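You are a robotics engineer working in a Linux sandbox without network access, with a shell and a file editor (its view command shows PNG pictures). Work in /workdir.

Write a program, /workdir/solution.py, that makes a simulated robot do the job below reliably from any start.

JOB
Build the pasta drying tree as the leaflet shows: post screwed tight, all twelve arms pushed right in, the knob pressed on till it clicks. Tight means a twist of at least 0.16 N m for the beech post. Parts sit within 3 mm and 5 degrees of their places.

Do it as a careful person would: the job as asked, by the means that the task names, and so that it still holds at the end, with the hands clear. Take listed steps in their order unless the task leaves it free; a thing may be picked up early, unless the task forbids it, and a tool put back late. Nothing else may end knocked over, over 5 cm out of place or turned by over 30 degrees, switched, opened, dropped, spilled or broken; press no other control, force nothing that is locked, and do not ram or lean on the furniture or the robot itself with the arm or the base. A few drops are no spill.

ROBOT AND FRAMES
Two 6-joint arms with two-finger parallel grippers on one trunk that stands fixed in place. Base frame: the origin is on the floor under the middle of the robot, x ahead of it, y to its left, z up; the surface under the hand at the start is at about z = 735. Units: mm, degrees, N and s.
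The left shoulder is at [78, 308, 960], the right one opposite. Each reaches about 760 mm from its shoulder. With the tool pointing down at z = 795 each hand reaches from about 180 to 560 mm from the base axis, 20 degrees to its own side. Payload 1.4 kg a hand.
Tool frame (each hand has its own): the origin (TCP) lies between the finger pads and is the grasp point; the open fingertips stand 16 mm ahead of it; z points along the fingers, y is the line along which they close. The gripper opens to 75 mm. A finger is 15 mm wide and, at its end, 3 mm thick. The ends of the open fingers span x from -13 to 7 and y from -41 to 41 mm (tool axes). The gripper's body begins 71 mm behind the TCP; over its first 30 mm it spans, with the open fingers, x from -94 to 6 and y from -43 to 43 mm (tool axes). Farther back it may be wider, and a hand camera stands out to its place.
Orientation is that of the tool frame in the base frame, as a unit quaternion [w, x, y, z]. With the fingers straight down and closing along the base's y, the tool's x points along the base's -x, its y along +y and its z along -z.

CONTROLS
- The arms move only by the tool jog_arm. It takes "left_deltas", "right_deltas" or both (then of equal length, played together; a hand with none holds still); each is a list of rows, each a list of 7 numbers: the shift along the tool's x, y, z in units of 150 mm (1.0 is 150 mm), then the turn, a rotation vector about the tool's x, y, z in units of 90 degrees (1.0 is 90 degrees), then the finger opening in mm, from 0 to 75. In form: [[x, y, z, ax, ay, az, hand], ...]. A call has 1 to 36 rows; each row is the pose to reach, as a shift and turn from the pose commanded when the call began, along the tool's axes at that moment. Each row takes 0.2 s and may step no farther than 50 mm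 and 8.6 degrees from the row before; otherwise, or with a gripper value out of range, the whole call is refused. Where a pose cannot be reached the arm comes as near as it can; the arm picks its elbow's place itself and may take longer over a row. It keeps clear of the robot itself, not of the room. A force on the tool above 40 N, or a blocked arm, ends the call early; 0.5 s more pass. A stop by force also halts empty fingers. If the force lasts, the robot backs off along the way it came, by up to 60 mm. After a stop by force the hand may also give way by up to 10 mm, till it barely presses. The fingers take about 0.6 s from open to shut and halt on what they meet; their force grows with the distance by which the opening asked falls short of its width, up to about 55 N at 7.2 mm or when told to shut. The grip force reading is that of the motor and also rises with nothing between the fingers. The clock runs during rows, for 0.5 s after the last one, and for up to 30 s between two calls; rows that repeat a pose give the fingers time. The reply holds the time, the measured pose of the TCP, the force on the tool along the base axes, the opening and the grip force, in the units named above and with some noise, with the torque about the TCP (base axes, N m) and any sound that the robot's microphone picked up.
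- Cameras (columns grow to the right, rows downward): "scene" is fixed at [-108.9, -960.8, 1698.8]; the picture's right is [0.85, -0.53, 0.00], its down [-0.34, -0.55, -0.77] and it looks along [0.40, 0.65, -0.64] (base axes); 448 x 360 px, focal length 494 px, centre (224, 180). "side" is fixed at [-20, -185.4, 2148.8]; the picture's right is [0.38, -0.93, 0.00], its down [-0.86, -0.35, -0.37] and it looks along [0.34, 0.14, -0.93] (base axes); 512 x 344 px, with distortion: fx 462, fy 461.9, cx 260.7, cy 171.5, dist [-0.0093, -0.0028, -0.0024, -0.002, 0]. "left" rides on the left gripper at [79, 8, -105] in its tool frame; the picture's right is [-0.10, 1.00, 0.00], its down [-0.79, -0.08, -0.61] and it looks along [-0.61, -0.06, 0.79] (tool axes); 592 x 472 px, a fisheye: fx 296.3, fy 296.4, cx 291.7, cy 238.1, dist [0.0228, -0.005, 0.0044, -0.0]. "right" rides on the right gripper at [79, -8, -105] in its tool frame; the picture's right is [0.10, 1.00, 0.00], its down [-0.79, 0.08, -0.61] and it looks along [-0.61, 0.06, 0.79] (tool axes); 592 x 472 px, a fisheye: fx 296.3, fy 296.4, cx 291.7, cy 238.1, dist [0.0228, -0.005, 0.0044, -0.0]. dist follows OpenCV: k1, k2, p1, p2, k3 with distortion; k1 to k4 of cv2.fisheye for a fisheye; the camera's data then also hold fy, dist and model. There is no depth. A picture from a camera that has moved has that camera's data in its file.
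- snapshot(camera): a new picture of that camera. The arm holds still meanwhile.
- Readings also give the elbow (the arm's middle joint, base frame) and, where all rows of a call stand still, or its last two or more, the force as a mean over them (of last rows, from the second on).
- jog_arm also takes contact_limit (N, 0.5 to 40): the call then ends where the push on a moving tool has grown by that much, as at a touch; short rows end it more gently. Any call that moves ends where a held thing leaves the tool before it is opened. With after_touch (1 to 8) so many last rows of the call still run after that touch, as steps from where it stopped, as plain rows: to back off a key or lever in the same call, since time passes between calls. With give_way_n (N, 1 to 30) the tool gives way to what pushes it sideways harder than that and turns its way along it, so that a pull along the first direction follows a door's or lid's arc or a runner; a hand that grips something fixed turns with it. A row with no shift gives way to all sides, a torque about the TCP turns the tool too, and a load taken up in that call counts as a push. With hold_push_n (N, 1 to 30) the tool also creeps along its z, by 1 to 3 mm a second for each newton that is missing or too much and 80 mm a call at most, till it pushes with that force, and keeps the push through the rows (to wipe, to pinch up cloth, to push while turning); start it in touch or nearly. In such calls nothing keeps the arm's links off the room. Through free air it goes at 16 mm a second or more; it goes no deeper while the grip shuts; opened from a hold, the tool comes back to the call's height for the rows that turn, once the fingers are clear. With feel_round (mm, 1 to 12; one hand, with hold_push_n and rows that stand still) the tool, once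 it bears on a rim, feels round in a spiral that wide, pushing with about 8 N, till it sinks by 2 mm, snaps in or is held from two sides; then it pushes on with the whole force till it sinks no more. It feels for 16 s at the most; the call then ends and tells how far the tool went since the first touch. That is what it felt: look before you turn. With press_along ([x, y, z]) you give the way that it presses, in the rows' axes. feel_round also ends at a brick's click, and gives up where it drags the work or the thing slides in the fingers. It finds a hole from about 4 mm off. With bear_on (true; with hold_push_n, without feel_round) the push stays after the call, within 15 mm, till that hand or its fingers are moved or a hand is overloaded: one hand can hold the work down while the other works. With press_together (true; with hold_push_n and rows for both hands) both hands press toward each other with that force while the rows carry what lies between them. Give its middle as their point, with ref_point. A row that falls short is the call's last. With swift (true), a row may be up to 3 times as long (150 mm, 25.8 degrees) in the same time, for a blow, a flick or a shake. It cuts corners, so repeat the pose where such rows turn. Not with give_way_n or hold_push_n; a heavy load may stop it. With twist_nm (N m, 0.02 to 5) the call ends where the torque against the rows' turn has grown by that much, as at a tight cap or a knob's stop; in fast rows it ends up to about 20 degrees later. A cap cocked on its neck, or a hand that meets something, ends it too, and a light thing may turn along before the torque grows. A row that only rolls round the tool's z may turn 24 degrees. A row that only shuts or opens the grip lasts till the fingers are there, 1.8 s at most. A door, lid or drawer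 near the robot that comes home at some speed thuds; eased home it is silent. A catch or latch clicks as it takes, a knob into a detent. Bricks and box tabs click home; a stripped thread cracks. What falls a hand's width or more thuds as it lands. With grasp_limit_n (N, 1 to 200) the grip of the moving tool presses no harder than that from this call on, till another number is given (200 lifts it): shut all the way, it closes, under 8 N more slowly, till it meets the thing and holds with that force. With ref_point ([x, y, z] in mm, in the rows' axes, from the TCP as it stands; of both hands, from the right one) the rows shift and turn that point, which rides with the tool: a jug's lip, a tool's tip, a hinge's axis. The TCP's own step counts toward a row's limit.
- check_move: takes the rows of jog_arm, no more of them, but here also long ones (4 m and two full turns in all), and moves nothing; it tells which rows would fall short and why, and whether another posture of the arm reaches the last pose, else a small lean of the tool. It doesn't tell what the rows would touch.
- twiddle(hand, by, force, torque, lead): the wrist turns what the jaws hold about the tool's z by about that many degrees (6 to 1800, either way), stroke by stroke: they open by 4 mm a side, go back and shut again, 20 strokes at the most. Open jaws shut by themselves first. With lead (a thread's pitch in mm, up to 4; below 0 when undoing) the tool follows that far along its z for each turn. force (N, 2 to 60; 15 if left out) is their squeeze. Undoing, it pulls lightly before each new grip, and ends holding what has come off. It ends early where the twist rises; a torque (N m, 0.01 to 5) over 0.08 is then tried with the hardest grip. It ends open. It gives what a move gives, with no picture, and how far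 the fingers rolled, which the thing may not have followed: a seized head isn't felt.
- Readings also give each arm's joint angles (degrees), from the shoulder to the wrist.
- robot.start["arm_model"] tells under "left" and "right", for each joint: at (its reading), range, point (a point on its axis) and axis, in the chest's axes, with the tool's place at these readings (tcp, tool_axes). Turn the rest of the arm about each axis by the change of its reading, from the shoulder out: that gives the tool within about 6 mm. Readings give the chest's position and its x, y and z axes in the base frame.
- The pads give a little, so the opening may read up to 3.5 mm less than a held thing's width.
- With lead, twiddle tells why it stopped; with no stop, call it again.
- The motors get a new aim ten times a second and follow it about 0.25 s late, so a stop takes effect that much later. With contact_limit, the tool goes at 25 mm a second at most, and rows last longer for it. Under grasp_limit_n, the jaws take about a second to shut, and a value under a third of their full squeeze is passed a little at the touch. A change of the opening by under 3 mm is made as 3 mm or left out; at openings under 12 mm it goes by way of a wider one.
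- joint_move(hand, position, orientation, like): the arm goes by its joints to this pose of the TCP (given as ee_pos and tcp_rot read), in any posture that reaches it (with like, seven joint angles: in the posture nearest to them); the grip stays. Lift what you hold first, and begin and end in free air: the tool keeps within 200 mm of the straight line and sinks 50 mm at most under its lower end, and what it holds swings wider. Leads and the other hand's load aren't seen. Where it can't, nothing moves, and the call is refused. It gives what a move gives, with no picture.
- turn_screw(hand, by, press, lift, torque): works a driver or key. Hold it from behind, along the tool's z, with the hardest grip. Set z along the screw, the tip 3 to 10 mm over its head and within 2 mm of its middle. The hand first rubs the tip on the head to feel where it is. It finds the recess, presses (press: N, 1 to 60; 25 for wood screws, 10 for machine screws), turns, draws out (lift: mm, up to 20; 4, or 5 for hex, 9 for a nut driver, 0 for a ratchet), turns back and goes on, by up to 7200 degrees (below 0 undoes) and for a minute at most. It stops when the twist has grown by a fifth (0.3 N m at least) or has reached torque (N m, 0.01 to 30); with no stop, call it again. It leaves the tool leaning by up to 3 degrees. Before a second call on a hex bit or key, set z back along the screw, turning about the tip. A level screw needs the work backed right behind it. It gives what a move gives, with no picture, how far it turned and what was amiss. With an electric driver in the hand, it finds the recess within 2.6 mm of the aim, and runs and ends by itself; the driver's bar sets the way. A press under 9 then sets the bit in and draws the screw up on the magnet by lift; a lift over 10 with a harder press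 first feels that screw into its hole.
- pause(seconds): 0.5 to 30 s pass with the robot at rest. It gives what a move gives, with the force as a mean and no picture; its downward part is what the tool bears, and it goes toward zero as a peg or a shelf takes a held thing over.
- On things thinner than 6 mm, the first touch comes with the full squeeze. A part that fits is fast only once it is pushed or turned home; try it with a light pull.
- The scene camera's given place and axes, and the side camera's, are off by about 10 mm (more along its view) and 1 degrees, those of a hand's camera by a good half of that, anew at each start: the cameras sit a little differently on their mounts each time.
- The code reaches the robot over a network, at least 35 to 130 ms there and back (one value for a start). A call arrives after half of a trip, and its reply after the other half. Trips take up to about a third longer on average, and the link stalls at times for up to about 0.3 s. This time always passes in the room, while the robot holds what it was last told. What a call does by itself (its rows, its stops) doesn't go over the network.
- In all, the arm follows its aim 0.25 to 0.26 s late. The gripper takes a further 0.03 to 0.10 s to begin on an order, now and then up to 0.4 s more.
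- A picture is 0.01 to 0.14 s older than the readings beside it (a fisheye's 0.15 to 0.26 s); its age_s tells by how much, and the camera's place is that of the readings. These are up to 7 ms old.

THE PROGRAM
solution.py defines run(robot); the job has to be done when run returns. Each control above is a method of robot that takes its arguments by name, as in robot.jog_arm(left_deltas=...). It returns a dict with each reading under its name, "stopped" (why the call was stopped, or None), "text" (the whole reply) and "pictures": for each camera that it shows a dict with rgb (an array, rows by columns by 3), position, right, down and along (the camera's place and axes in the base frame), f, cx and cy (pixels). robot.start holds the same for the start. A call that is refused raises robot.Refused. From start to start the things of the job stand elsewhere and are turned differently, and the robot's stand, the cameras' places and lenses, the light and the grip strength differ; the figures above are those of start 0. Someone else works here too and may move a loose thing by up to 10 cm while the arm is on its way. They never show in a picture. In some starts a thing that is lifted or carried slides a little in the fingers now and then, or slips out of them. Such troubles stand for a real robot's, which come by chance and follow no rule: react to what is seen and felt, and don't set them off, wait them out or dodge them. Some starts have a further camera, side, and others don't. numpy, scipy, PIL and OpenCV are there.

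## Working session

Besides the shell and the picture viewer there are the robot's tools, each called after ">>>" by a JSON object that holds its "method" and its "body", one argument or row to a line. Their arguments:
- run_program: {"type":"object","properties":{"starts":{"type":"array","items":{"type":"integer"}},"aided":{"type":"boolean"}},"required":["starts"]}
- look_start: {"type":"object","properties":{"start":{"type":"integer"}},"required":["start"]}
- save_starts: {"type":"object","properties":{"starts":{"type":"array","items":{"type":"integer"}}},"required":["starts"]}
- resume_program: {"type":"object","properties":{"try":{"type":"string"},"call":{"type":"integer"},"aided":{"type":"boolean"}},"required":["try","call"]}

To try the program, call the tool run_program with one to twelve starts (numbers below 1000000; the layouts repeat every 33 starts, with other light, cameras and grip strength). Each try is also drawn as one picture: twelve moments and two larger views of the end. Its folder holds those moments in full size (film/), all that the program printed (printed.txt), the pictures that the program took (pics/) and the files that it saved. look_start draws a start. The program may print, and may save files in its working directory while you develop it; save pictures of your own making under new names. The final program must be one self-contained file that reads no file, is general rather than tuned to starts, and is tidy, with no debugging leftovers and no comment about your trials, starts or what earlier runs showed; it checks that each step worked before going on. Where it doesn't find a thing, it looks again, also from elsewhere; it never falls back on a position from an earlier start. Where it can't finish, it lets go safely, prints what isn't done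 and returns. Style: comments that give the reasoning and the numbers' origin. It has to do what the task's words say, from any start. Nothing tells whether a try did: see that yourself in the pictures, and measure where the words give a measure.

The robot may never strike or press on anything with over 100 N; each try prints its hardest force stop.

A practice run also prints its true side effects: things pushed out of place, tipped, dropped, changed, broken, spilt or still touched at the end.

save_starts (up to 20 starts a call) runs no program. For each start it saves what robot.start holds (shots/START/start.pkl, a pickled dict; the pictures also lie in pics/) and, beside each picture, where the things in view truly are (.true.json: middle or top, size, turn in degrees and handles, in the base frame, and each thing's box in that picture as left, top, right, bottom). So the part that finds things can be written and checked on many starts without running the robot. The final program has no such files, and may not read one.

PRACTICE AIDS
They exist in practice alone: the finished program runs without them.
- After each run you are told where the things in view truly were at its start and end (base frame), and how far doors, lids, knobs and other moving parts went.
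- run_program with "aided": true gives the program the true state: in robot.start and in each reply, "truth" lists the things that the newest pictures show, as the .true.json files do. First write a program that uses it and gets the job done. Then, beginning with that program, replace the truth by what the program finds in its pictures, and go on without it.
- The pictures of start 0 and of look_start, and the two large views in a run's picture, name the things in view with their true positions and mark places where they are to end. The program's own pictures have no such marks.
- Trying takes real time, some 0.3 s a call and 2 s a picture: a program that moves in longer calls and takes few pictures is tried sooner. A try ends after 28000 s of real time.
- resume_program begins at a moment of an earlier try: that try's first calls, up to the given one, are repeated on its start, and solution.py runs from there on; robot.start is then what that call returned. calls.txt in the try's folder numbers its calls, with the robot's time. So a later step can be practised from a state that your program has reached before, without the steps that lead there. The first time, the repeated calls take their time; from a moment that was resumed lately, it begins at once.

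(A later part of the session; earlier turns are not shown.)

```bash
cd /workdir && cp -r src src_v7 && wc -l src/*.py && cat src/p1_base.py
```

```text
    29 src/dev_head.py
    37 src/dev_tail.py
   205 src/p1_base.py
   674 src/p2_vision.py
   324 src/p3_motion.py
   215 src/p4_job.py
   482 src/p5_post.py
   359 src/p6_arms.py
  2325 total
"""Builds the pasta drying tree: post onto the foot, twelve arms level by level, then the knob.

The arms' readings are off by several degrees, so everything is measured with the hand cameras.
One Kalman filter holds the errors of both arms and the poses of the parts; each picture updates
it through the outlines of the parts' known shapes. Moves are planned in true space and turned
into the readings that get there. Units: mm, degrees, N.
"""
from collections import namedtuple

import cv2
import numpy as np
from scipy.spatial.distance import cdist
from scipy.spatial.transform import Rotation

# Sizes of the kit, as the hand cameras measure them.
TABLE = 735.0                                   # height of the table top (task text)
FOOT_R, FOOT_RIM, FOOT_H = 75.0, 20.0, 24.0     # its top rises a little from the rim inwards
STUD_R, STUD_H = 4.0, 11.0
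POST_R, POST_H, SPIGOT_R, SPIGOT_H = 22.0, 240.0, 5.0, 10.0
HOLE_Z = 100.0 + 24.0 * np.arange(6)            # six levels of two opposite holes ...
HOLE_TURN = 30.0                                # ... each turned this much from the one below
HOLE_DEPTH = 18.0
THREAD_PITCH = 3.0
DOWEL_R, DOWEL_L = 6.0, 150.0
RACK_PITCH, RACK_H = 38.0, 22.0                 # the arms lie half sunk in their racks
BALL_R, BALL_Z, COLLAR_R, COLLAR_H = 16.0, 29.0, 15.0, 12.0
BEVEL = 1.5                                     # all rims are chamfered

X, Y, Z = np.eye(3)
RAD = np.pi / 180


class Mishap(Exception):
    """A step did not work; the message says how."""


# ---------------------------------------------------------------- geometry

def norm(v):
    return np.linalg.norm(v, axis=-1)


def unit(v):
    v = np.asarray(v, float)
    return v / (norm(v)[..., None] + 1e-12)


def dot(a, b):
    return (a * b).sum(-1)


def wrap(angle, period=360.0):
    return (angle + period / 2) % period - period / 2


def ramp(value, zero, one):
    return np.clip((value - zero) / (one - zero), 0, 1)


def heading(angle):
    """Level unit vector(s) at this azimuth."""
    a = np.asarray(angle) * RAD
    return np.stack([np.cos(a), np.sin(a), 0 * a], -1)


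def azimuth(v):
    return np.arctan2(v[..., 1], v[..., 0]) / RAD


def between(a, b):
    return np.arccos(np.clip(dot(unit(a), unit(b)), -1, 1)) / RAD


def spin(axis, angle):
    """Rotation matrices about coordinate axis 0, 1 or 2."""
    a = np.asarray(angle, float) * RAD
    i, j = (axis + 1) % 3, (axis + 2) % 3
    R = np.zeros(a.shape + (3, 3))
    R[..., axis, axis] = 1
    R[..., i, i] = R[..., j, j] = np.cos(a)
    R[..., j, i], R[..., i, j] = np.sin(a), -np.sin(a)
    return R


def rot(vector):
    return cv2.Rodrigues(np.asarray(vector, float) * RAD)[0]


def rotvec(R):
    return Rotation.from_matrix(R).as_rotvec() / RAD


def frame(R=np.eye(3), p=(0, 0, 0)):
    R, p = np.asarray(R, float), np.asarray(p, float)
    T = np.zeros(np.broadcast_shapes(R.shape[:-2], p.shape[:-1]) + (4, 4))
    T[..., :3, :3], T[..., :3, 3], T[..., 3, 3] = R, p, 1
    return T


def along(z, p=(0, 0, 0), x=Z):
    """Frame at p with this z axis, its x axis as near to x as can be."""
    z = unit(z)
    y = np.cross(z, x)
    y = unit(y if norm(y) > 1e-3 else np.cross(z, np.roll(x, 1)))
    return frame(np.column_stack([np.cross(y, z), y, z]), p)


def place(T):
    return T[..., :3, 3]


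def inv(T):
    return np.linalg.inv(T)


def carry(T, points):
    return np.asarray(points) @ np.swapaxes(T[..., :3, :3], -1, -2) + (
        place(T) if T.ndim == 2 else place(T)[..., None, :])


def shifted(T, by):
    return frame(T[..., :3, :3], place(T) + by)


def nudged(T, twist):
    """T shifted by twist[:3] and turned about its own origin by twist[3:]."""
    return frame(rot(twist[3:6]) @ T[:3, :3], place(T) + twist[:3])


def swung(T, centre, vector):
    """T turned about a point."""
    return frame(rot(vector), centre) @ shifted(T, -np.asarray(centre))


def gap(A, B):
    """The twist that nudges A to B."""
    return np.r_[place(B) - place(A), rotvec(B[:3, :3] @ A[:3, :3].T)]


def to_segment(points, a, b):
    t = np.clip((points - a) @ (b - a) / (dot(b - a, b - a) + 1e-9), 0, 1)
    return norm(points - a - t[..., None] * (b - a))


# ---------------------------------------------------------------- arm model

# Link sizes and joint ranges from robot.start["arm_model"]; the two arms are mirror images.
SHOULDER = np.array([60.0, 300.0, 960.0])       # on the first (upright) axis, level with the second
SHOULDER_OUT, UPPER_ARM, WRIST_LINK = 20.0, 264.0, 74.0
FOREARM = np.array([245.0, 0.0, 60.0])
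WRIST = np.array([-44.0, 0.0, -166.3])          # where the last two axes cross, in the tool frame
LOWEST = np.array([-148.0, -88, 2, -88, 2, -118])
HIGHEST = np.array([173.0, 118, 175, 88, 178, 118])
TOOL_DOWN = np.diag([-1.0, 1, -1])


def chain(side, q):
    """Tool pose, a point on each joint axis and the axes; side is +1 (left) or -1 (right)."""
    q = np.asarray(q, float)
    yaw = spin(2, -side * q[..., 0])
    upper, fore, link = (yaw @ spin(1, a) for a in
                         (q[..., 1], q[..., 1] + q[..., 2] - 90, q[..., 1:4].sum(-1) - 180))
    hand = link @ spin(0, side * (q[..., 4] - 90))
    R = hand @ spin(2, side * q[..., 5]) @ TOOL_DOWN
    base = SHOULDER * [1, side, 1] + 0 * yaw[..., 0]
    shoulder = base + SHOULDER_OUT * yaw[..., 0]
    elbow = shoulder + UPPER_ARM * upper[..., 2]
    knuckle = elbow + fore @ FOREARM
    wrist = knuckle - WRIST_LINK * link[..., 2]
    points = np.stack([base, shoulder, elbow, knuckle, wrist, wrist], -2)
    axes = np.stack([-side * yaw[..., 2]] + 3 * [yaw[..., 1]]
                    + [side * link[..., 0], side * hand[..., 2]], -2)
    return frame(R, wrist - R @ WRIST), points, axes


def joints_for(side, T):
    """Inverse of chain. Out of reach, the elbow angle comes out far beyond its range."""
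    wrist = place(T) + T[..., :3, :3] @ WRIST - SHOULDER * [1, side, 1]
    yaw = azimuth(wrist)
    M = spin(2, -yaw) @ T[..., :3, :3] @ TOOL_DOWN
    pitch = np.arctan2(M[..., 0, 2], M[..., 2, 2])
    out = norm(wrist[..., :2]) - SHOULDER_OUT + WRIST_LINK * np.sin(pitch)
    up = wrist[..., 2] + WRIST_LINK * np.cos(pitch)
    fore = norm(FOREARM)
    cosine = (out ** 2 + up ** 2 - UPPER_ARM ** 2 - fore ** 2) / (2 * UPPER_ARM * fore)
    bend = np.arccos(np.clip(cosine, -1, 1))
    lean = np.arctan2(out, up) - np.arctan2(fore * np.sin(bend), UPPER_ARM + fore * np.cos(bend))
    j2, j3 = lean / RAD, (bend + np.arctan2(FOREARM[2], FOREARM[0])) / RAD
    return np.stack([-side * yaw, j2, np.where(cosine > 1, -90, j3), wrap(pitch / RAD + 180 - j2 - j3),
                     90 - side * np.arcsin(np.clip(M[..., 1, 2], -1, 1)) / RAD,
                     side * np.arctan2(M[..., 1, 0], M[..., 1, 1]) / RAD], -1)


def leeway(q):
    """Degrees left to the nearest joint stop. The elbow is straight at 14, so it counts from 20."""
    return np.minimum(np.minimum(q - LOWEST, HIGHEST - q).min(-1), q[..., 2] - 20)


def weight_torques(tool, points, axes, load=0.0):
    """Gravity's torque (N m) at the joints, from rough link masses and a load in kg."""
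    masses = [(1.3, points[1:3].mean(0), 2), (1.0, points[2:4].mean(0), 3),
              (0.45, 0.3 * points[3] + 0.7 * points[4], 4), (0.4, points[5], 5),
              (0.7, carry(tool, [-35, 0, -85]), 6), (load, place(tool), 5)]
    return sum(dot(axes, np.cross(at - points, -9.81e-3 * kg * Z)) * (np.arange(6) < carried_by)
               for kg, at, carried_by in masses)
```

```bash
cd /workdir && cat src/p3_motion.py
```

```text
# ---------------------------------------------------------------- moving

# The hand as balls (x, y, z, radius) in the tool frame: a finger from its inner face, then the rest.
FINGER_BALLS = np.array([[3, 1.5, 13, 3], [-4, 1.5, 13, 3], [0, 3, 1, 5], [-15, 3, 0, 5], [0, 5, -15, 6],
                         [-15, 5, -15, 6], [-30, 5, -17, 6], [-4, 9, -35, 10], [-25, 9, -35, 10],
                         [-46, 8, -36, 9], [-8, 13, -56, 14], [-37, 13, -56, 14], [-64, 11, -58, 12]])
BODY_BALLS = np.array([[x, y, -92, 22] for x in (-15, -44, -73) for y in (-23, 23)]
                      + [[-88, y, -77, 8] for y in (-35, 0, 35)]
                      + [[-44, 0, -128, 44], [-44, 0, -166, 48], [79, 0, -105, 20], [52, 0, -118, 14],
                         [22, 0, -130, 16]])
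SIGHT_BALLS = np.array([[55, 0, -50, 3], [35, 0, 0, 3]])  # the camera's view of what lies before the fingers
# Where check_move finds the robot itself: the slab that carries the arms, and round each upper arm.
SLAB_MIDDLE, SLAB_HALF, UPPER_ARM_R = 832 * Z, np.array([178.0, 443, 35]), 58.0
CLUTTER_H = 13.0                                # the post's holder, the only low thing not tracked
LEAFLET_H = 290.0
TRAVEL, BRISK, STEADY, GENTLE = 70.0, 40.0, 20.0, 6.0   # mm a row of 0.2 s; a degree counts as 5 mm
GIVE = np.array([0.17, 0.15, 0.33, 3.0, 3.6, 5.7])      # degrees per N m, from each joint's lag under load


def pointing(azimuth_, pitch, roll=0.0):
    """Tool axes for fingers that point down, raised by pitch towards this azimuth."""
    return spin(2, azimuth_) @ spin(1, -np.asarray(pitch)) @ TOOL_DOWN @ spin(2, roll)


def backed(T, by):
    return T @ frame(p=-np.multiply.outer(by, Z))


def combinations(*values):
    return [v.ravel() for v in np.meshgrid(*values, indexing="ij")]


def cell_of(points):
    index = np.rint((points[..., :2] - GRID[0, 0, :2]) / CELL).astype(int)
    return tuple(np.moveaxis(np.clip(index, 0, np.array(GRID.shape[:2]) - 1), -1, 0))


def distance_to(cells):
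    return CELL * cv2.distanceTransform(np.uint8(~cells), cv2.DIST_L2, 5)


def paced(path, pace):
    """Rows along a dense joint path, each of at most pace, easing in and out."""
    tools = chain(1, path)[0]
    steps = np.maximum(norm(np.diff(place(tools), axis=0)), 5 * np.maximum(
        norm(rotvec(tools[1:, :3, :3] @ np.swapaxes(tools[:-1, :3, :3], 1, 2))),
        1.2 * abs(np.diff(path, axis=0)).max(1)))
    run = np.r_[0, np.cumsum(steps + 1e-6)]
    count = int(np.ceil(run[-1] / pace + (1.4 if pace > GENTLE else 0)))
    sizes = np.minimum(np.minimum(np.arange(1, count + 1) * 0.55, np.arange(count, 0, -1) * 0.45), 1)
    at = run[-1] * (np.cumsum(sizes) / sizes.sum() if pace > GENTLE else np.arange(1, count + 1) / count)
    return np.column_stack([np.interp(at, run, joint) for joint in path.T])


def through(stations, count=16):
    return np.vstack([np.linspace(a, b, count) for a, b in zip(stations, stations[1:])])


def pushing(arm, path, force):
    """The joint path told so far beyond itself that the tool, held to it, exerts this force."""
    tool, points, axes = chain(arm.side, path)
    return path + GIVE * dot(axes, np.cross(place(tool)[..., None, :] - points,
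                                            np.asarray(force)[..., None, :])) / 1000


class Rig(Tracker):
    """The robot's two arms among the things: moves in true space, and pictures."""

    def __init__(self, robot):
        super().__init__()
        self.robot = robot
        self.clutter = self.leaflet = np.full(GRID.shape[:2], 1e3)     # distances seen from above
        self.variety = 0.0                      # grows after mishaps, so that plans do not repeat
        self.stopped, self.heard = None, ""
        self.note(robot.start)
        for arm in self.arms:
            arm.told = arm.read

    def other(self, arm):
        return self.arms[arm is self.arms[0]]

    def held(self, arm):
        return [t for t in self.things if t.holder is arm]

    def note(self, reply):
        for arm in self.arms:
            if arm.name + "_ee_pos" in reply:
                w, x, y, z = reply[arm.name + "_tcp_rot"]
                arm.heed(frame(Rotation.from_quat([x, y, z, w]).as_matrix(), reply[arm.name + "_ee_pos"]))
                arm.width = reply[arm.name + "_gripper_width"]
                arm.force, arm.torque = (np.array(reply[arm.name + k]) for k in ("_force", "_wrist_torque"))
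        return reply

    # ---- room

    def hand_balls(self, arm, width=None, load=True):
        """Balls in the tool frame that cover the hand and what it holds."""
        finger = FINGER_BALLS + [0, (max(arm.grip, arm.width) if width is None else width) / 2, 0, 0]
        hand = [finger, finger * [1, -1, 1, 1], BODY_BALLS]
        for thing in self.held(arm) if load else []:
            for _, a, b, r in thing.solids_at(thing.pose):
                run = np.linspace(a, b, 2 + int(norm(b - a) / 15))
                inset = np.clip(np.minimum(norm(run - a), norm(run - b)), 0.7 * r, r) if norm(b - a) else r
                hand.append(np.c_[run, inset * np.ones(len(run))])
        return np.vstack(hand)

    @staticmethod
    def true_balls(arm, q, hand, rough=False):
        """Centres and radii of the hand's balls and of some along the forearm, for each joint pose."""
        tool, points, _ = chain(arm.side, q + (arm.error[OFFSET] if rough else arm.bend(q.mean(0))))
        links = [points[:, 3] + t * (points[:, k] - points[:, 3]) for k, t in ((4, 0.5), (2, 0), (2, 0.25), (2, 0.5))]
        centres = np.concatenate([carry(tool, hand[:, :3]), np.stack(links, 1)], 1)
        return carry(arm.base(), centres), np.r_[hand[:, 3], 48, 48, 40, 40]

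    @staticmethod
    def own_room(arm, q, hand):
        """The hand's distance to the robot itself, by the readings, as the robot judges it."""
        tool, points, _ = chain(arm.side, q)
        hand = np.vstack([hand, SIGHT_BALLS])
        centres = carry(tool, hand[:, :3])
        outside = abs(centres - SLAB_MIDDLE) - SLAB_HALF
        slab = norm(np.maximum(outside, 0)) + np.minimum(outside.max(-1), 0)
        way, off = unit(points[:, 2:3] - points[:, 1:2]), centres - points[:, 1:2]
        link = norm(off - np.clip(dot(off, way), -90, UPPER_ARM)[..., None] * way) - UPPER_ARM_R
        return (np.minimum(slab, link) - hand[:, 3]).min(1)

    def clearance(self, arm, q, without=(), width=None, load=True, partner=None, rough=False):
        """For each joint pose, the least distance to the table, the things and the robot.

        The other arm counts at the joint poses given as partner, else where it is.
        """
        hand, other = self.hand_balls(arm, width, load), self.other(arm)
        centres, radii = self.true_balls(arm, q, hand, rough)
        height, cells = centres[..., 2] - TABLE, cell_of(centres)
        room = np.minimum.reduce([height, np.maximum(self.clutter[cells], height - CLUTTER_H),
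                                  np.maximum(self.leaflet[cells], height - LEAFLET_H)])
        low, high = centres.min((0, 1)) - 110, centres.max((0, 1)) + 110
        for _, a, b, r in self.solids(list(without) + self.held(arm), frames=True):
            if (np.maximum(a, b) + r < low).any() or (np.minimum(a, b) - r > high).any():
                continue
            length, off = norm(b - a), centres - a
            if length:
                run = off @ unit(b - a)
                side = np.sqrt(np.maximum(np.einsum("...i,...i", off, off) - run ** 2, 0)) - r
                end = abs(run - length / 2) - length / 2
                room = np.minimum(room, np.where(np.minimum(side, end) > 0, np.hypot(side, end), np.maximum(side, end)))
            else:
                room = np.minimum(room, norm(off) - r)
        for theirs in [other.told] if partner is None else partner:
            middles, sizes = self.true_balls(other, theirs[None], self.hand_balls(other, load=False))
            # The robot keeps a wide berth between one arm's links and anything of the other.
            links = [np.arange(len(r)) >= len(r) - 4 for r in (radii, sizes)]
            apart = cdist(centres.reshape(-1, 3), middles[0]).reshape(room.shape + (-1,)) - sizes
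            room = np.minimum(room, (apart - np.where(np.logical_or.outer(*links), 42, 10)).min(-1))
        return np.minimum((room - radii).min(1), self.own_room(arm, q, hand))

    def ease(self, arm, tools, without, width, backs=(0,)):
        """How comfortably an empty hand takes these poses, also backed off; -inf where it cannot."""
        q = np.array([arm.rough_reading_for(backed(tools, by)) for by in backs])
        slack = leeway(q).min(0)
        score, good = np.full(slack.shape, -np.inf), slack > 4
        if good.any():
            room = np.min([self.clearance(arm, at[good], without, width, False, (), True) for at in q], 0)
            score[good] = np.where(room > -1, np.minimum(slack[good], 20) + 4 * np.minimum(room, 6), -np.inf)
        return score + self.variety * self.random.normal(size=score.shape)

    def route(self, arm, goal, berth):
        """A clear joint path: straight if it can be, else by the nearest of many random stations."""
        start = arm.told
        ends = self.clearance(arm, np.array([start, goal]))
        spread = np.array([18, 16, 18, 25, 20, 25])
        tries = [[start, goal]]
        for size in np.linspace(0.3, 2, 300):
            t = np.sort(self.random.beta(0.7, 0.7, (1 + len(tries) % 3, 1)), 0)
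            lean = spread * self.random.normal(size=(len(t), 6)) - [4, 12, 8, 0, 0, 0]
            stations = start + t * (goal - start) + size * (0.15 + 3.4 * t * (1 - t)) * lean
            tries.append([start, *np.clip(stations, LOWEST + [4, 4, 22, 4, 10, 4], HIGHEST - 4), goal])
        best = (-np.inf, None)
        for stations in tries:
            path = through(stations, 40 // (len(stations) - 1))
            # The berth is for cut corners and lag; near the ends only what they have is asked.
            run = np.r_[0, np.cumsum(norm(np.diff(path, axis=0)))]
            wanted = np.minimum(berth, np.minimum(ends[0] + run / 2, ends[1] + (run[-1] - run) / 2) - 2)
            spare = (self.clearance(arm, path) - wanted).min()
            if spare >= 0:
                return path
            best = max(best, (spare, path), key=lambda found: found[0])
        dbg("route short by", best[0], ends)  #D
        if best[0] < 8 - berth:
            raise Mishap(f"no clear way for the {arm.name} arm")
        return best[1]

    def arc(self, arm, begin, centre, angle, shift=(0, 0, 0)):
        """The joint path of the true tool from a pose round an upright axis."""
        return np.array([arm.reading_for(shifted(swung(begin, centre, t * angle * Z), t * np.asarray(shift)))
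                         for t in np.linspace(0, 1, 2 + int(abs(angle) / 5))])

    def line(self, arm, goal, start=None, relative=False):
        """The joint path of a straight move of the true tool.

        With relative, the way from the measured pose is added to the told one, so that whatever
        friction and load hold the arm back by stays allowed for.
        """
        first = arm.q if relative else arm.told if start is None else start
        begin = arm.tool(first)
        twist = gap(begin, goal)
        count = 2 + int(max(norm(twist[:3]) / 25, norm(twist[3:]) / 10))
        path = np.array([arm.reading_for(nudged(begin, t * twist)) for t in np.linspace(0, 1, count)])
        return path + (arm.told - arm.q if relative else 0)

    def within_reach(self, arm, path, width=None):
        """A joint path, cut short where it nears a joint's stop or the robot itself."""
        path = through(path, 4)
        room = np.minimum(leeway(path) - 1, self.own_room(arm, path, self.hand_balls(arm, width)))
        return path[:np.argmax(np.r_[room, -np.inf] < min(0, room[0] - 2))]

    # ---- calls

    def play(self, moves, **options):
        """Runs rows of joint readings with their openings, {arm: [(q, grip), ...]}; False if cut short."""
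        moves = {arm: rows for arm, rows in moves.items() if rows}
        length, done = max(map(len, moves.values()), default=0), 0
        moves = {arm: rows + rows[-1:] * (length - len(rows)) for arm, rows in moves.items()}
        while done < length:
            deltas, count, swift = {}, min(36, length - done), False
            for arm, rows in moves.items():
                tools = chain(arm.side, [arm.told] + [q for q, _ in rows[done:done + count]])[0]
                local = inv(tools[0]) @ tools[1:]
                turns, steps = rotvec(local[:, :3, :3]), inv(tools[:-1]) @ tools[1:]
                count = min(count, 1 + np.argmax(np.r_[norm(turns)[:-1] > 150, True]))
                swift |= norm(place(steps)).max() > 49 or norm(rotvec(steps[:, :3, :3])).max() > 8.4
                deltas[arm] = np.c_[place(local) / 150, turns / 90, [g for _, g in rows[done:done + len(local)]]]
            reply = self.note(self.robot.jog_arm(
                **{arm.name + "_deltas": rows[:count].tolist() for arm, rows in deltas.items()},
                **options, **({"swift": True} if swift else {})))
            done += count
            self.stopped = reply["stopped"]
            self.heard += str(reply.get("heard") or "")
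            cut = self.stopped or any("out of reach" in key or "as far as" in key for key in reply)
            for arm, rows in moves.items():
                arm.told, arm.grip = rows[done - 1]
            for arm in self.arms if cut else []:    # both are then commanded to where they were
                arm.told, arm.trust = arm.read, 0
            dbg_play(self, moves, reply, count, options)  #D
            for arm in self.arms:
                if self.held(arm) and arm.width < 0.6 * self.held(arm)[0].width:
                    raise Mishap(f"the {self.held(arm)[0].name} slipped out of the {arm.name} hand")
            if cut:
                return False
        return True

    def catch_up(self, arms):
        """After a stop the commanded pose is only roughly known; readings in free air tell it anew."""
        for arm in arms:
            if not arm.load:
                arm.trust += 1
                arm.told = arm.told + (arm.read - arm.told) / arm.trust

    @staticmethod
    def rows(arm, path, pace, grip=None):
        return [(q, arm.grip if grip is None else grip) for q in paced(path, pace)]

    def still(self, arm, count=1, grip=None):
        return [(arm.told, arm.grip if grip is None else grip)] * count

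    def travel(self, goals, grip=None, berth=20):
        """Takes arms to joint readings by clear ways, empty hands with this opening.

        Where the robot finds a way too near itself, the arms go one at a time and wider.
        """
        moves = {arm: self.rows(arm, self.route(arm, q, berth), TRAVEL, None if self.held(arm) else grip)
                 for arm, q in goals.items()}
        if self.play({arm: rows + rows[-1:] for arm, rows in moves.items()}):
            return self.catch_up(goals)
        if self.stopped or berth > 40:
            raise Mishap("an arm was stopped on its way")
        for arm, q in goals.items():
            self.travel({arm: q}, grip, berth + 20)

    def glide(self, goals, pace=STEADY, relative=False, grip=None, **options):
        """Straight moves to true tool poses."""
        moves = {arm: self.rows(arm, self.line(arm, T, relative=relative), pace, grip)
                 for arm, T in goals.items()}
        return self.play({arm: rows + rows[-1:] for arm, rows in moves.items()}, **options)

    def settle(self, goals, within=0.7):
        """Small moves till the measured poses are the wanted ones, whatever friction holds back."""
        for _ in range(3):
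            off = {arm: gap(arm.tool(), T) for arm, T in goals.items()}
            late = {arm: T for arm, T in goals.items()      # friction reads up to 10 N; more is a touch
                    if norm(off[arm] * [1, 1, 1, 1.5, 1.5, 1.5]) > within and norm(arm.force) < 10}
            if not late or not self.glide(late, GENTLE, relative=True):
                break

    def squeeze(self, openings, **options):
        """Opens or shuts the fingers; such a row lasts till they are there."""
        self.play({arm: self.still(arm, 2, grip) for arm, grip in openings.items()}, **options)

    def picture(self, arm):
        view = View(arm, self.robot.snapshot(camera=arm.name)["pictures"][arm.name])
        self.drift(arm, view.q)
        return view

    def look(self, arm, *things):
        """A picture, and how well each of these things fits it. Only the first may have moved far."""
        view = self.picture(arm)
        return view, [self.see(view, thing, doubt=thing is things[0]) for thing in things]

    def viewpoint(self, arm, target, back, unlike=(), partner=None):
        """Joint readings that point the hand at a target from a free side, across these azimuths."""
        turn, pitch, roll = combinations(np.arange(-180, 180, 15), (25, 40, 55, 70), (0, -40, 40, -80, 80))
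        tools = backed(frame(pointing(turn, pitch, roll), target), back)
        q = arm.rough_reading_for(tools)
        cost = (norm(q - arm.told) / 12 + abs(roll) / 8 + abs(pitch - 50) / 3 + 2 * np.maximum(0, 15 - leeway(q))
                + sum(weight * np.cos((turn - angle) * RAD) ** 6 for angle, weight in unlike))
        good = np.flatnonzero(leeway(q) > 5)
        room = self.clearance(arm, q[good], width=75, partner=partner) if len(good) else np.zeros(1)
        if room.max() < 12:
            raise Mishap(f"no place for the {arm.name} camera")
        best = good[np.argmin(cost[good] + np.where(room > 12, np.maximum(0, 35 - room), np.inf))]
        dbg("viewpoint", turn[best], pitch[best], roll[best], cost[best], unlike)  #D
        return arm.reading_for(tools[best])
```

```bash
cd /workdir && cat src/p4_job.py
```

```text
# ---------------------------------------------------------------- handling

# Joint readings from which the two cameras see the whole table from some 40 cm up. The wrist
# turns both ways between them, so that its errors can be told from the other joints'.
SURVEY = np.array([[-5, -5, 92, 86, 90, 0], [5, 12, 78, 72, 95, 75],
                   [30, 5, 85, 70, 90, 0], [-5, 10, 80, 78, 85, -80]], float)
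REST = np.array([-35.0, 0, 90, 85, 90, 0])      # out to the side, clear of the tree and the other arm
HOVER = 60.0                                    # how far short of a grasp the hand stops to look
SPARE = 18.0                                    # how much wider than a thing the fingers open
AROUND = np.arange(0, 360, 15)
IN_THE_PADS = np.array([1, 0, 1, 0, 1, 0])      # a held thing can slide along them, and turn between them


def knob_grasps(turns, pitches, back=4):
    """By the ball; at pitch 0 from straight above a standing knob."""
    turn, pitch = combinations(turns, pitches)
    return backed(frame(pointing(turn, pitch), BALL_Z * Z), back)


def rod_grasps(turns, heights, leans, backs=(4,), flips=(0,)):
    """From the side of the post or a dowel, leaning towards its origin; at turn 0 along its x."""
    turn, height, lean, back, flip = combinations(turns, heights, leans, backs, flips)
    return backed(frame(pointing(turn, 90 - lean, flip), height[:, None] * Z), back)


def flat(shift, turn):
    """The spread of a thing that rests at a known height."""
    return np.array([shift, shift, 0.4, 0.1, 0.1, turn])


class Handler(Rig):
    """Picks things up and puts them down."""

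    passing = None                              # a thing that is only being taken elsewhere
    tree = None                                 # foot and post once they are joined, and all that is added

    def scene(self, *first):
        """The things worth fitting to a picture, these ones first."""
        return list(first) + [t for t in self.things
                              if t.solids and t.pose is not None and not t.holder and t not in first]

    def check(self, arm, thing, complaint):
        """Looks at a thing and its surroundings; it has to be where it is thought to be."""
        if (self.look(arm, *self.scene(thing))[1][0] or 0) < 0.5:
            raise Mishap(f"the {thing.name} {complaint}")

    def free_table(self, without):
        """For each cell, the distance to anything on the table but these things."""
        return np.minimum(self.clutter, distance_to(covered(self.solids(without, frames=True), 0)))

    def crowd(self, thing):
        """The loose things of its kind that lie within a finger's room of a thing."""
        line = carry(thing.pose, np.outer(np.linspace(0, DOWEL_L, 8), Z))
        return [t for t in self.scene() if t.name == thing.name and t is not thing and not t.fast
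                and to_segment(line, *t.solids_at(t.pose)[0][1:3]).min() < RACK_PITCH - 7]

    def opening(self, thing):
        return min(75, thing.width + (SPARE / 3 if self.crowd(thing) else SPARE))

    def picking(self, arm, thing, tools):
        """How well a hand gets at a thing. At a pinch, its slim fingers wedge a crowd apart."""
        score = self.ease(arm, tools, [thing], self.opening(thing), (0, HOVER))
        if score.max() == -np.inf and self.crowd(thing):
            score = self.ease(arm, tools, [thing] + self.crowd(thing), self.opening(thing), (0, HOVER)) - 60
        return score

    def rest(self, *arms):
        self.travel({arm: REST for arm in arms if norm(arm.told - REST) > 4})

    def take(self, picks):
        """Grips things, {arm: (thing, grasp in its frame)}, after a last look at each from close by."""
        self.rest(*(arm for arm in self.arms if arm not in picks and not self.held(arm)))
        goals = {arm: arm.reading_for(backed(thing.pose @ grasp, HOVER)) for arm, (thing, grasp) in picks.items()}
        self.travel(goals, min(self.opening(thing) for thing, _ in picks.values()))
        moves = {}
        for arm, (thing, grasp) in picks.items():
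            self.loosen(thing, thing.freedom * [1, 1, 1, 0.5, 0.5, 0.5])
            # A dowel in its hole is seen end on against the post, so the tree is the better guide.
            self.check(arm, self.tree if self.tree and thing.fast else thing, "is not where it was")
            halfway = self.line(arm, backed(thing.pose @ grasp, HOVER / 2))
            rows = self.rows(arm, np.vstack([halfway, self.line(arm, thing.pose @ grasp, halfway[-1])]), STEADY)
            moves[arm] = rows + rows[-1:]
        if not self.play(moves):
            raise Mishap("a hand met something on its way to a grasp")
        self.settle({arm: thing.pose @ grasp for arm, (thing, grasp) in picks.items()}, 2.5)
        # A finger that bears on the table would rub as it shuts.
        self.glide({arm: shifted(arm.tool(), 1.5 * Z) for arm in picks if arm.force[2] > 10}, GENTLE)
        self.squeeze({arm: 0 for arm in picks}, grasp_limit_n=200)
        missed = [arm for arm, (thing, _) in picks.items() if abs(arm.width + 1 - thing.width) > 3]
        for arm, (thing, grasp) in picks.items():
            if arm not in missed:
                # The flat pads bring what they close on into their middle plane, the tool's y = 0.
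                pose, height = inv(arm.tool()) @ thing.pose, grasp[2, 3]
                axis = unit(pose[:3, 2] * [1, 0, 1])
                pose = along(axis, carry(pose, height * Z) * [1, 0, 1] - height * axis, pose[:3, 0])
                self.put(thing, arm.tool() @ pose, 0.3 * np.ones(6), arm)
                self.loosen(thing, IN_THE_PADS, arm.tool())
                arm.load = thing.weight
        if missed:
            raise Mishap(f"the {missed[0].name} hand missed the {picks[missed[0]][0].name}")

    def lift(self, arms, by=45):
        """Lifts what the hands hold straight up, and sees how it sits in the fingers."""
        paths = {arm: self.line(arm, shifted(arm.tool(), by * Z), relative=True) for arm in arms}
        self.play({arm: self.rows(arm, self.within_reach(arm, path), STEADY) for arm, path in paths.items()})
        for arm in arms:
            self.see_held(self.picture(arm), *self.held(arm))

    def see_held(self, view, thing, slides=(0, 3, 10)):
        """Fits a held thing. It may have slid by about these mm, but the farther, the better it has to fit."""
        before, best = self.P.copy(), (0.6, None)
        for rung, slide in enumerate(slides):
            self.loosen(thing, slide * IN_THE_PADS, thing.holder.tool())
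            fit = self.match(view, thing)
            self.P = before.copy()
            if fit and not fit.surprising and fit.share - 0.08 * rung >= best[0]:
                best = fit.share - 0.08 * rung, fit
            if best[0] > 0.85:
                break
        if best[1]:
            self.learn(best[1])
        return bool(best[1])

    def let_go(self, arm, spread, pose=None):
        """From now on the held thing stands by itself; the fingers have yet to open."""
        thing, = self.held(arm)
        self.put(thing, thing.world() if pose is None else pose, spread)
        arm.load = 0.0

    def withdraw(self, *arms):
        """Opens the fingers and backs them off."""
        moves = {}
        for arm in arms:
            opening = min(75, arm.width + SPARE) if arm.grip == 0 else arm.grip
            path = self.within_reach(arm, self.line(arm, backed(arm.tool(), HOVER), arm.read), opening)
            moves[arm] = [(arm.read, arm.grip)] + [(arm.read, opening)] * 3 + self.rows(arm, path, BRISK, opening)
            moves[arm] += moves[arm][-1:]
        if self.play(moves):
            self.catch_up(arms)

    def plan(self, thing, grasps, targets, costs):
        """The arm, grasp and target with which a thing is best moved; None if there are none."""
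        best, opening = (-np.inf, None), thing.width + SPARE
        for arm in self.arms:
            if self.held(arm):
                continue
            picking = self.picking(arm, thing, thing.pose @ grasps)
            picking -= 0.4 * thing.weight * abs(grasps[:, 2, 3] - thing.solids[0].b[2] / 2)
            order = [i for i in np.argsort(-picking)[:150] if picking[i] > -np.inf]
            tools = targets @ grasps[order][:, None]
            hope = picking[order][:, None] - costs + np.minimum(leeway(arm.rough_reading_for(tools)), 20)
            for i, j in [np.unravel_index(np.argsort(-hope, None)[:700], hope.shape)] if order else []:
                score = picking[order][i] - costs[j] + self.ease(arm, tools[i, j], [thing], opening, (0, HOVER))
                k = score.argmax()
                if score[k] > best[0]:
                    best = score[k], (arm, grasps[order[i[k]]], targets[j[k]])
        dbg("plan", thing.name, best[0], best[1] and (best[1][0].name, place(best[1][2]), (thing.pose @ best[1][1])[:3, 2], (best[1][2] @ best[1][1])[:3, 2]))  #D
        return best[1]

    def put_down(self, arm, target):
        thing, = self.held(arm)
        self.travel({arm: arm.reading_for(shifted(target @ inv(thing.pose), 35 * Z))})
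        self.glide({arm: shifted(target @ inv(thing.pose), -0.5 * Z)}, 10, relative=True)
        self.let_go(arm, [4, 4, 1, 1, 1, 4], target)
        self.withdraw(arm)

    def move(self, thing, arm, grasp, target):
        """Picks a thing up and puts it down on the table again."""
        self.passing = thing
        self.take({arm: (thing, grasp)})
        self.lift([arm])
        self.put_down(arm, target)
        self.passing = None
        self.check(arm, thing, "did not stay as it was put down")

    def places(self, thing, lying):
        """Poses on free table, lying (with x down) or standing, and what their nearness to things costs."""
        length, radius = thing.solids[-1].b[2] * lying, thing.width / 2
        x, y, turn = combinations(np.arange(240, 580, 30), np.arange(-480, 490, 30), np.arange(0, 360, 30))
        middles = np.c_[x, y, 0 * x + TABLE + lying * (radius - 0.5)]
        under = middles + np.linspace(-0.5, 0.5, 9)[:, None, None] * length * heading(turn)
        free = self.free_table([thing])[cell_of(under)].min(0) - radius
        poses = frame(spin(2, turn) @ along(X if lying else Z, x=-Z)[:3, :3], under[0])
        cost = np.maximum(0, 45 - free) + norm(middles - place(thing.world())) / 30
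        return poses[free > 15], cost[free > 15]

    def lay_down(self, thing, grasps, next_grasps, takers):
        """Lays a round thing in the open, where one of these arms finds one of the next grasps easy."""
        targets, cost = self.places(thing, True)
        order = np.argsort(cost)[:1200]
        targets, cost = targets[order], cost[order]
        cost -= np.max([self.ease(arm, targets @ grasp, [thing], thing.width + SPARE, (0, HOVER))
                        for arm in takers for grasp in next_grasps], 0)
        order = np.argsort(cost)[np.unique(np.geomspace(1, np.isfinite(cost).sum() + 1, 170).astype(int) - 1)]
        roll = inv(along(thing.pose[:3, 2], place(thing.pose), -Z)) @ thing.pose
        plan = self.plan(thing, grasps, targets[order] @ roll, cost[order])
        if plan is None:
            raise Mishap(f"no way to move the {thing.name}")
        self.move(thing, *plan)

    def put_away(self, arm):
        """Puts what a hand holds on the table, standing or lying as it now is."""
        thing, = self.held(arm)
        now = thing.world()
        lying = now[2, 2] < 0.7
        targets, cost = self.places(thing, lying)
        order = np.argsort(cost)[:600]
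        targets = targets[order] @ (inv(along(now[:3, 2], place(now), -Z)) @ now if lying else frame())
        for above in (0, 4, 8, 16):             # the fingers may reach below a thin thing
            score = self.ease(arm, shifted(targets, above * Z) @ inv(thing.pose), [thing], thing.width + SPARE)
            if score.max() > -np.inf:
                return self.put_down(arm, shifted(targets[np.argmax(score - cost[order])], above * Z))
        raise Mishap(f"no place to put the {thing.name} down")
```

```bash
cd /workdir && sed -n 1,260p src/p5_post.py
```

```text
# ---------------------------------------------------------------- the job

FOOT_DRAG = 7.0                                 # N that slide the foot over the table
STROKE_LEAN = 19.0                              # with more, the gripper's body would touch the post
STROKE_GRASP = rod_grasps([0], [85], [STROKE_LEAN])[0]      # low, so that a stroke cannot tip the foot
CLUTCH = 30.0                                   # N of grip: turns the foot along, slips before it strips
THREAD_TURN = 1080.0                            # the thread is three turns long
FACING = 15.0                                   # a level is fitted with its holes so far left of the y axis
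# Near the outer end and inside the rack's rail; the second depth takes a dowel off the bare table.
DOWEL_GRASPS = rod_grasps([0], (98, 92), (33, 27), (7, 12), [180])
ROLL = 7.0                                      # for each level up, the hands roll so much forwards
END_FOR_END = frame(spin(0, 180), DOWEL_L * Z)
GONE = 0.35                                     # a thing that is elsewhere fits by less, a half hidden one by more
TRIES_A_STEP, MISHAPS = 6, 20                   # when to give up


def middle(pose):
    return carry(pose, DOWEL_L / 2 * Z)


class Job(Handler):

    def __init__(self, robot):
        super().__init__(robot)
        self.racks = {arm: self.add("rack", RACK, RACK_RAILS) for arm in self.arms}
        self.foot = self.add("foot", FOOT, STUD, width=2 * STUD_R)
        self.post = self.add("post", POST, width=2 * POST_R, weight=0.26)
        self.knob = self.add("knob", KNOB, width=2 * BALL_R)
        self.foot.fast = True
        self.dowels = []                        # the arms that are not yet part of the tree
        self.spot = None                        # where the tree is built
        self.screwed, self.tight, self.level, self.capped = 0.0, False, 0, False

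    def retire(self, *things):
        for thing in things:
            self.things.remove(thing)

    # ---- finding

    def review(self, views, *things):
        """Fits things to pictures taken before; for each, how well it fits those that show it.

        From one side a thing may pass for another behind it, so the best fit counts only half.
        """
        fits = []
        for view in views:
            self.drift(view.arm, view.q)
            fits.append([self.see(view, thing, doubt=False) for thing in things])
        shown = [[fit for fit in column if fit is not None] or [0] for column in zip(*fits)]
        dbg("review", [(t.name, np.array(column)) for t, column in zip(things, shown)])  #D
        return np.array([(max(column) + np.mean(column)) / 2 for column in shown])

    def adopt(self, thing, guesses, views, spread):
        """Takes the likeliest of the guessed poses and fits it."""
        thing.pose = None
        if guesses:
            self.put(thing, max(guesses, key=lambda pose: sum(v.likeness(thing, pose) for v in views)), spread)
            if self.review(views, thing) > 0.7:
                return True
        thing.pose = None
        return False

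    def find_racks(self, views):
        """A rack's six dowels make a known pattern, which calibrates the arm above it."""
        for arm, rack in self.racks.items():
            own = [view for view in views if view.arm is arm]
            pose, best = guess_rack(own, arm.side)
            if pose is None:
                raise Mishap(f"the {arm.name} rack was not found")
            self.put(rack, pose, flat(4, 2))
            self.drift(arm, best.q)
            self.tie(rack, best)
            self.review(sorted(own, key=lambda view: norm(view.q - best.q)), rack)
        if self.review(views, *self.racks.values()).min() < 0.65:
            raise Mishap("the racks were not found")
        for rack in self.racks.values():
            for _, a, b, _ in rack.solids_at(rack.pose):
                self.dowels.append(self.add("dowel", DOWEL, width=2 * DOWEL_R))
                self.put(self.dowels[-1], along(b - a, a, -Z), flat(1, 0.3))
                self.loosen(self.dowels[-1], [0, 0, 5, 0, 0, 0], self.dowels[-1].pose)
            rack.solids = []

    def find_foot(self, views):
        return self.adopt(self.foot, guess_foot(views), views, flat(8, 0.1))

    def find_post(self, views):
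        post = self.post
        post.solids, post.holes = POST[:1], []
        found = self.adopt(post, guess_post(views, self.solids([post], frames=True)), views, [6, 6, 5, 2, 2, 2])
        post.solids, post.holes = list(POST), list(HOLES)
        if not found:
            return False
        pose, score = turned_to_holes(views, post.pose, HOLES, may_flip=post.pose[2, 2] < 0.5)
        self.put(post, pose, [3, 3, 3, 1, 1, 1])
        self.loosen(post, [0, 0, 2, 0, 0, 3], pose)
        return score > 0.8 and self.review(views, post) > 0.7

    def find_knob(self, views):
        return self.adopt(self.knob, guess_knob(views), views, [4, 4, 1, 3, 3, 10])

    def find_tree(self, views):
        """The foot tells where the tree is; its arms, or else its holes, tell how it is turned."""
        tree = self.tree
        whole = Thing("tree", tree.solids + tree.frame)

        def best_turned(poses, turns):
            return max((pose @ frame(spin(2, turn)) for pose in poses for turn in turns if self.level or not turn),
                       key=lambda pose: sum(view.likeness(whole, pose) for view in views))

        last, tree.holes = tree.pose, tree.holes * bool(self.level)
        guess = best_turned([last] + [shifted(foot, FOOT_H * Z) for foot in guess_foot(views)], range(0, 180, 6))
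        if not self.adopt(tree, [guess], views, flat(8, 3)):
            self.put(tree, last, flat(8, 5))    # much of it may be hidden; the next close look will tell
        elif self.level:
            tree.pose = best_turned([tree.pose], np.arange(-6, 7, 1.5))
        elif self.tight and not self.find_holes(views):
            raise Mishap("the post's holes were not found")

    def find_dowel(self, dowel, views):
        """A lost arm lies somewhere, or sticks in one of the holes in hand."""
        known = self.solids(frames=True)

        def is_new(pose):
            return min(to_segment(middle(pose), s.a, s.b) for s in known) > DOWEL_R + 2

        holes = [self.tree.pose @ in_hole(self.level, half, depth) for half in (0, 1)
                 for depth in (6, 12, HOLE_DEPTH) if self.tight]
        dowel.fast = self.adopt(dowel, list(filter(is_new, holes)), views, [1.5, 1.5, 1, 2, 2, 2])
        if dowel.fast or self.adopt(dowel, guess_dowel(views, known), views, [4, 4, 4, 3, 3, 3]) and is_new(dowel.pose):
            return True
        dowel.pose = None
        return False

    def find_holes(self, views):
        tree = self.tree
        pose, score = turned_to_holes(views, tree.pose, HOLES, may_flip=False)
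        dbg("hole slide", pose[2, 3] - tree.pose[2, 3])  #D
        tree.pose, tree.holes = frame(pose[:3, :3], place(tree.pose)), list(HOLES)
        self.loosen(tree, [0, 0, 0, 0, 0, 4])
        return score > 0.25 and self.review(views, tree) > 0.5

    def map_table(self, views):
        """Where low things lie that are not tracked, or the table ends, and where the leaflet is."""
        bare = np.max([from_above([view], TABLE)["table"] for view in views], 0) > 0.6
        bare |= covered(self.solids(frames=True), 7)
        other = cv2.morphologyEx(np.uint8(~bare), cv2.MORPH_OPEN, np.ones((3, 3))) > 0
        self.clutter = distance_to(other)
        # The leaflet leans away, so from here it covers the plane from its lower edge backwards.
        white = (from_above(views, TABLE)["marble"] > 0.5) & other & (GRID[..., 0] > 520)
        self.leaflet = distance_to(cv2.morphologyEx(np.uint8(white), cv2.MORPH_OPEN, np.ones((7, 7))) > 0)

    def survey(self):
        """Looks over the whole table, and searches anew for whatever is not where it was."""
        views = []
        for q in SURVEY:
            goals = {}
            for arm in self.arms:               # each as low as the tree and what the hand holds allow
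                poses = (q + self.variety * self.random.uniform(-1, 1, 6) * [1, 0.5, 0.5, 0, 1, 3]
                         + np.outer(np.arange(6), [-4, -3, -7, 6, 0, 0]))
                goals[arm] = poses[np.minimum(self.clearance(arm, poses, width=75, partner=()), 30).argmax()]
            self.travel(goals, 75)
            for arm in self.arms:
                views.append(self.picture(arm))
                if not self.held(arm):
                    self.see_fingers(views[-1])
        if any(rack.solids for rack in self.racks.values()):
            self.find_racks(views)
        if self.tree:
            self.find_tree(views)
        known = [thing for thing in self.scene() if thing is not self.tree]
        for thing in known:
            self.loosen(thing, 3 * thing.freedom)
        for thing, fit in zip(known, self.review(views, *known)):
            if fit < 0.65:
                thing.pose = None
        for thing, find in ((self.foot, self.find_foot), (self.post, self.find_post), (self.knob, self.find_knob)):
            if thing in self.things and thing.pose is None and not find(views):
                thing.pose = None
                raise Mishap(f"the {thing.name} was not found")
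        for dowel in self.dowels:
            if dowel.pose is None and not self.find_dowel(dowel, views):
                break
        self.map_table(views)
        if self.tree is None:
            self.spot = self.work_spot([self.knob, self.post])

    # ---- making room

    def work_spot(self, without):
        """Where both arms reach well, clear of the racks, with a free way for the foot to get there."""
        x, y = combinations(np.arange(330, 470, 10), np.arange(-130, 140, 10))
        spots, now = np.c_[x, y, 0 * x + TABLE], place(self.foot.pose)
        free = self.free_table([self.foot] + without) - FOOT_R
        way = free[cell_of(now + np.linspace(0, 1, 15)[:, None, None] * (spots - now))]
        wanted = np.minimum(12, free[cell_of(now)] + np.linspace(0, 30, 15))[:, None]
        dowels = [s for dowel in self.dowels if dowel.pose is not None for s in dowel.solids_at(dowel.pose)]
        apart = np.min([to_segment(spots, s.a, s.b) for s in dowels], 0)
        cost = (20 * np.maximum(0, wanted - way).max(0) + np.maximum(0, 220 - apart)
                + (x - 390) ** 2 / 100 + y ** 2 / 400 + 0.05 * norm(spots - now))
        dbg("spot", spots[cost.argmin()], cost.min(), apart[cost.argmin()], way[:, cost.argmin()].min())  #D
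        return spots[cost.argmin()]

    def park_knob(self):
        """Stands the knob up where the tree's arms will not overhang it.

        A lying knob is taken aslant one way and set down aslant the other way. Where its
        surroundings forbid that, it is first laid down in the open.
        """
        knob = self.knob
        foot = place((self.tree or self.foot).pose)
        for _ in range(4):
            x, y = combinations(np.arange(240, 540, 20), np.arange(-540, 550, 20))
            spots = np.vstack([np.c_[x, y, 0 * x + TABLE], np.r_[place(knob.pose)[:2], TABLE]])
            short = np.maximum.reduce([260 - norm(spots - self.spot), 130 - to_segment(spots, foot, self.spot),
                                       75 - self.free_table([knob])[cell_of(spots)], 0 * spots[:, 0]])
            stands = knob.pose[2, 2] > 0.9
            if stands and short[-1] < short.min() + 25:
                return
            cost = short + norm(spots - place(knob.pose)) / 25
            good = [i for i in np.argsort(cost) if short[i] < short.min() + 15]
            turn, i = combinations(np.arange(0, 360, 30), good[:120:4])
            plan = self.plan(knob, knob_grasps(AROUND, (0, 15, 30) if stands else (-52, -47, -42, 42, 47, 52)),
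                             frame(spin(2, turn), spots[i]), cost[i])
            if plan:
                self.move(knob, *plan)
            else:
                pitches = np.outer([1, -1], [60, 75, 90, 105, 120, 135]).ravel()
                self.lay_down(knob, knob_grasps(np.arange(0, 360, 7.5), pitches, 8), knob_grasps([0], [52]), self.arms)
        raise Mishap("the knob would not stand")

    def stud_grasp(self, arm, to):
        """The best grasp of the stud by the fingertips for dragging the foot to a place, and its ease.

        The stud slides along the pads, so they had better close along the way.
        """
        turn, pitch, roll = combinations(np.arange(-90, 91, 15), (0, 15, 30, 40, 48), (0, -45, 45, -90, 90))
        grasps = backed(frame(pointing(turn, pitch, roll), (FOOT_H + 9) * Z), 10)
        score = np.min([self.ease(arm, frame(p=at) @ grasps, [self.foot], 30, (0, HOVER))
                        for at in np.linspace(place(self.foot.pose), to, 4)], 0) - pitch / 8 - abs(roll) / 20
        score += 10 * abs(grasps[:, :3, 1] @ unit(to - place(self.foot.pose)))
        score[abs(grasps[:, 2, 1]) > 0.2] = -np.inf     # the lower finger would meet the foot
        return inv(frame(self.foot.pose[:3, :3])) @ grasps[score.argmax()], score.max()

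    def slide_foot(self, arm, to):
        """Drags the foot by its stud, taking a third of its weight off the table."""
        foot = self.foot
        for near_enough in (20, 20, 30):
            if norm(to - place(foot.pose)) < near_enough:
                return
            grasp, score = self.stud_grasp(arm, to)
            if score == -np.inf:
                raise Mishap("the foot is out of reach")
            self.take({arm: (foot, grasp)})
            way = (to - place(foot.world())) * [1, 1, 0]
            goal = shifted(arm.tool(), way)
            path = self.line(arm, goal)
            rows = self.rows(arm, np.vstack([path[0], pushing(arm, path, FOOT_DRAG * unit(way) + 3 * Z)]), 15)
            if self.play({arm: rows + rows[-1:]}) and norm(place(goal - arm.tool())) > 6:
```

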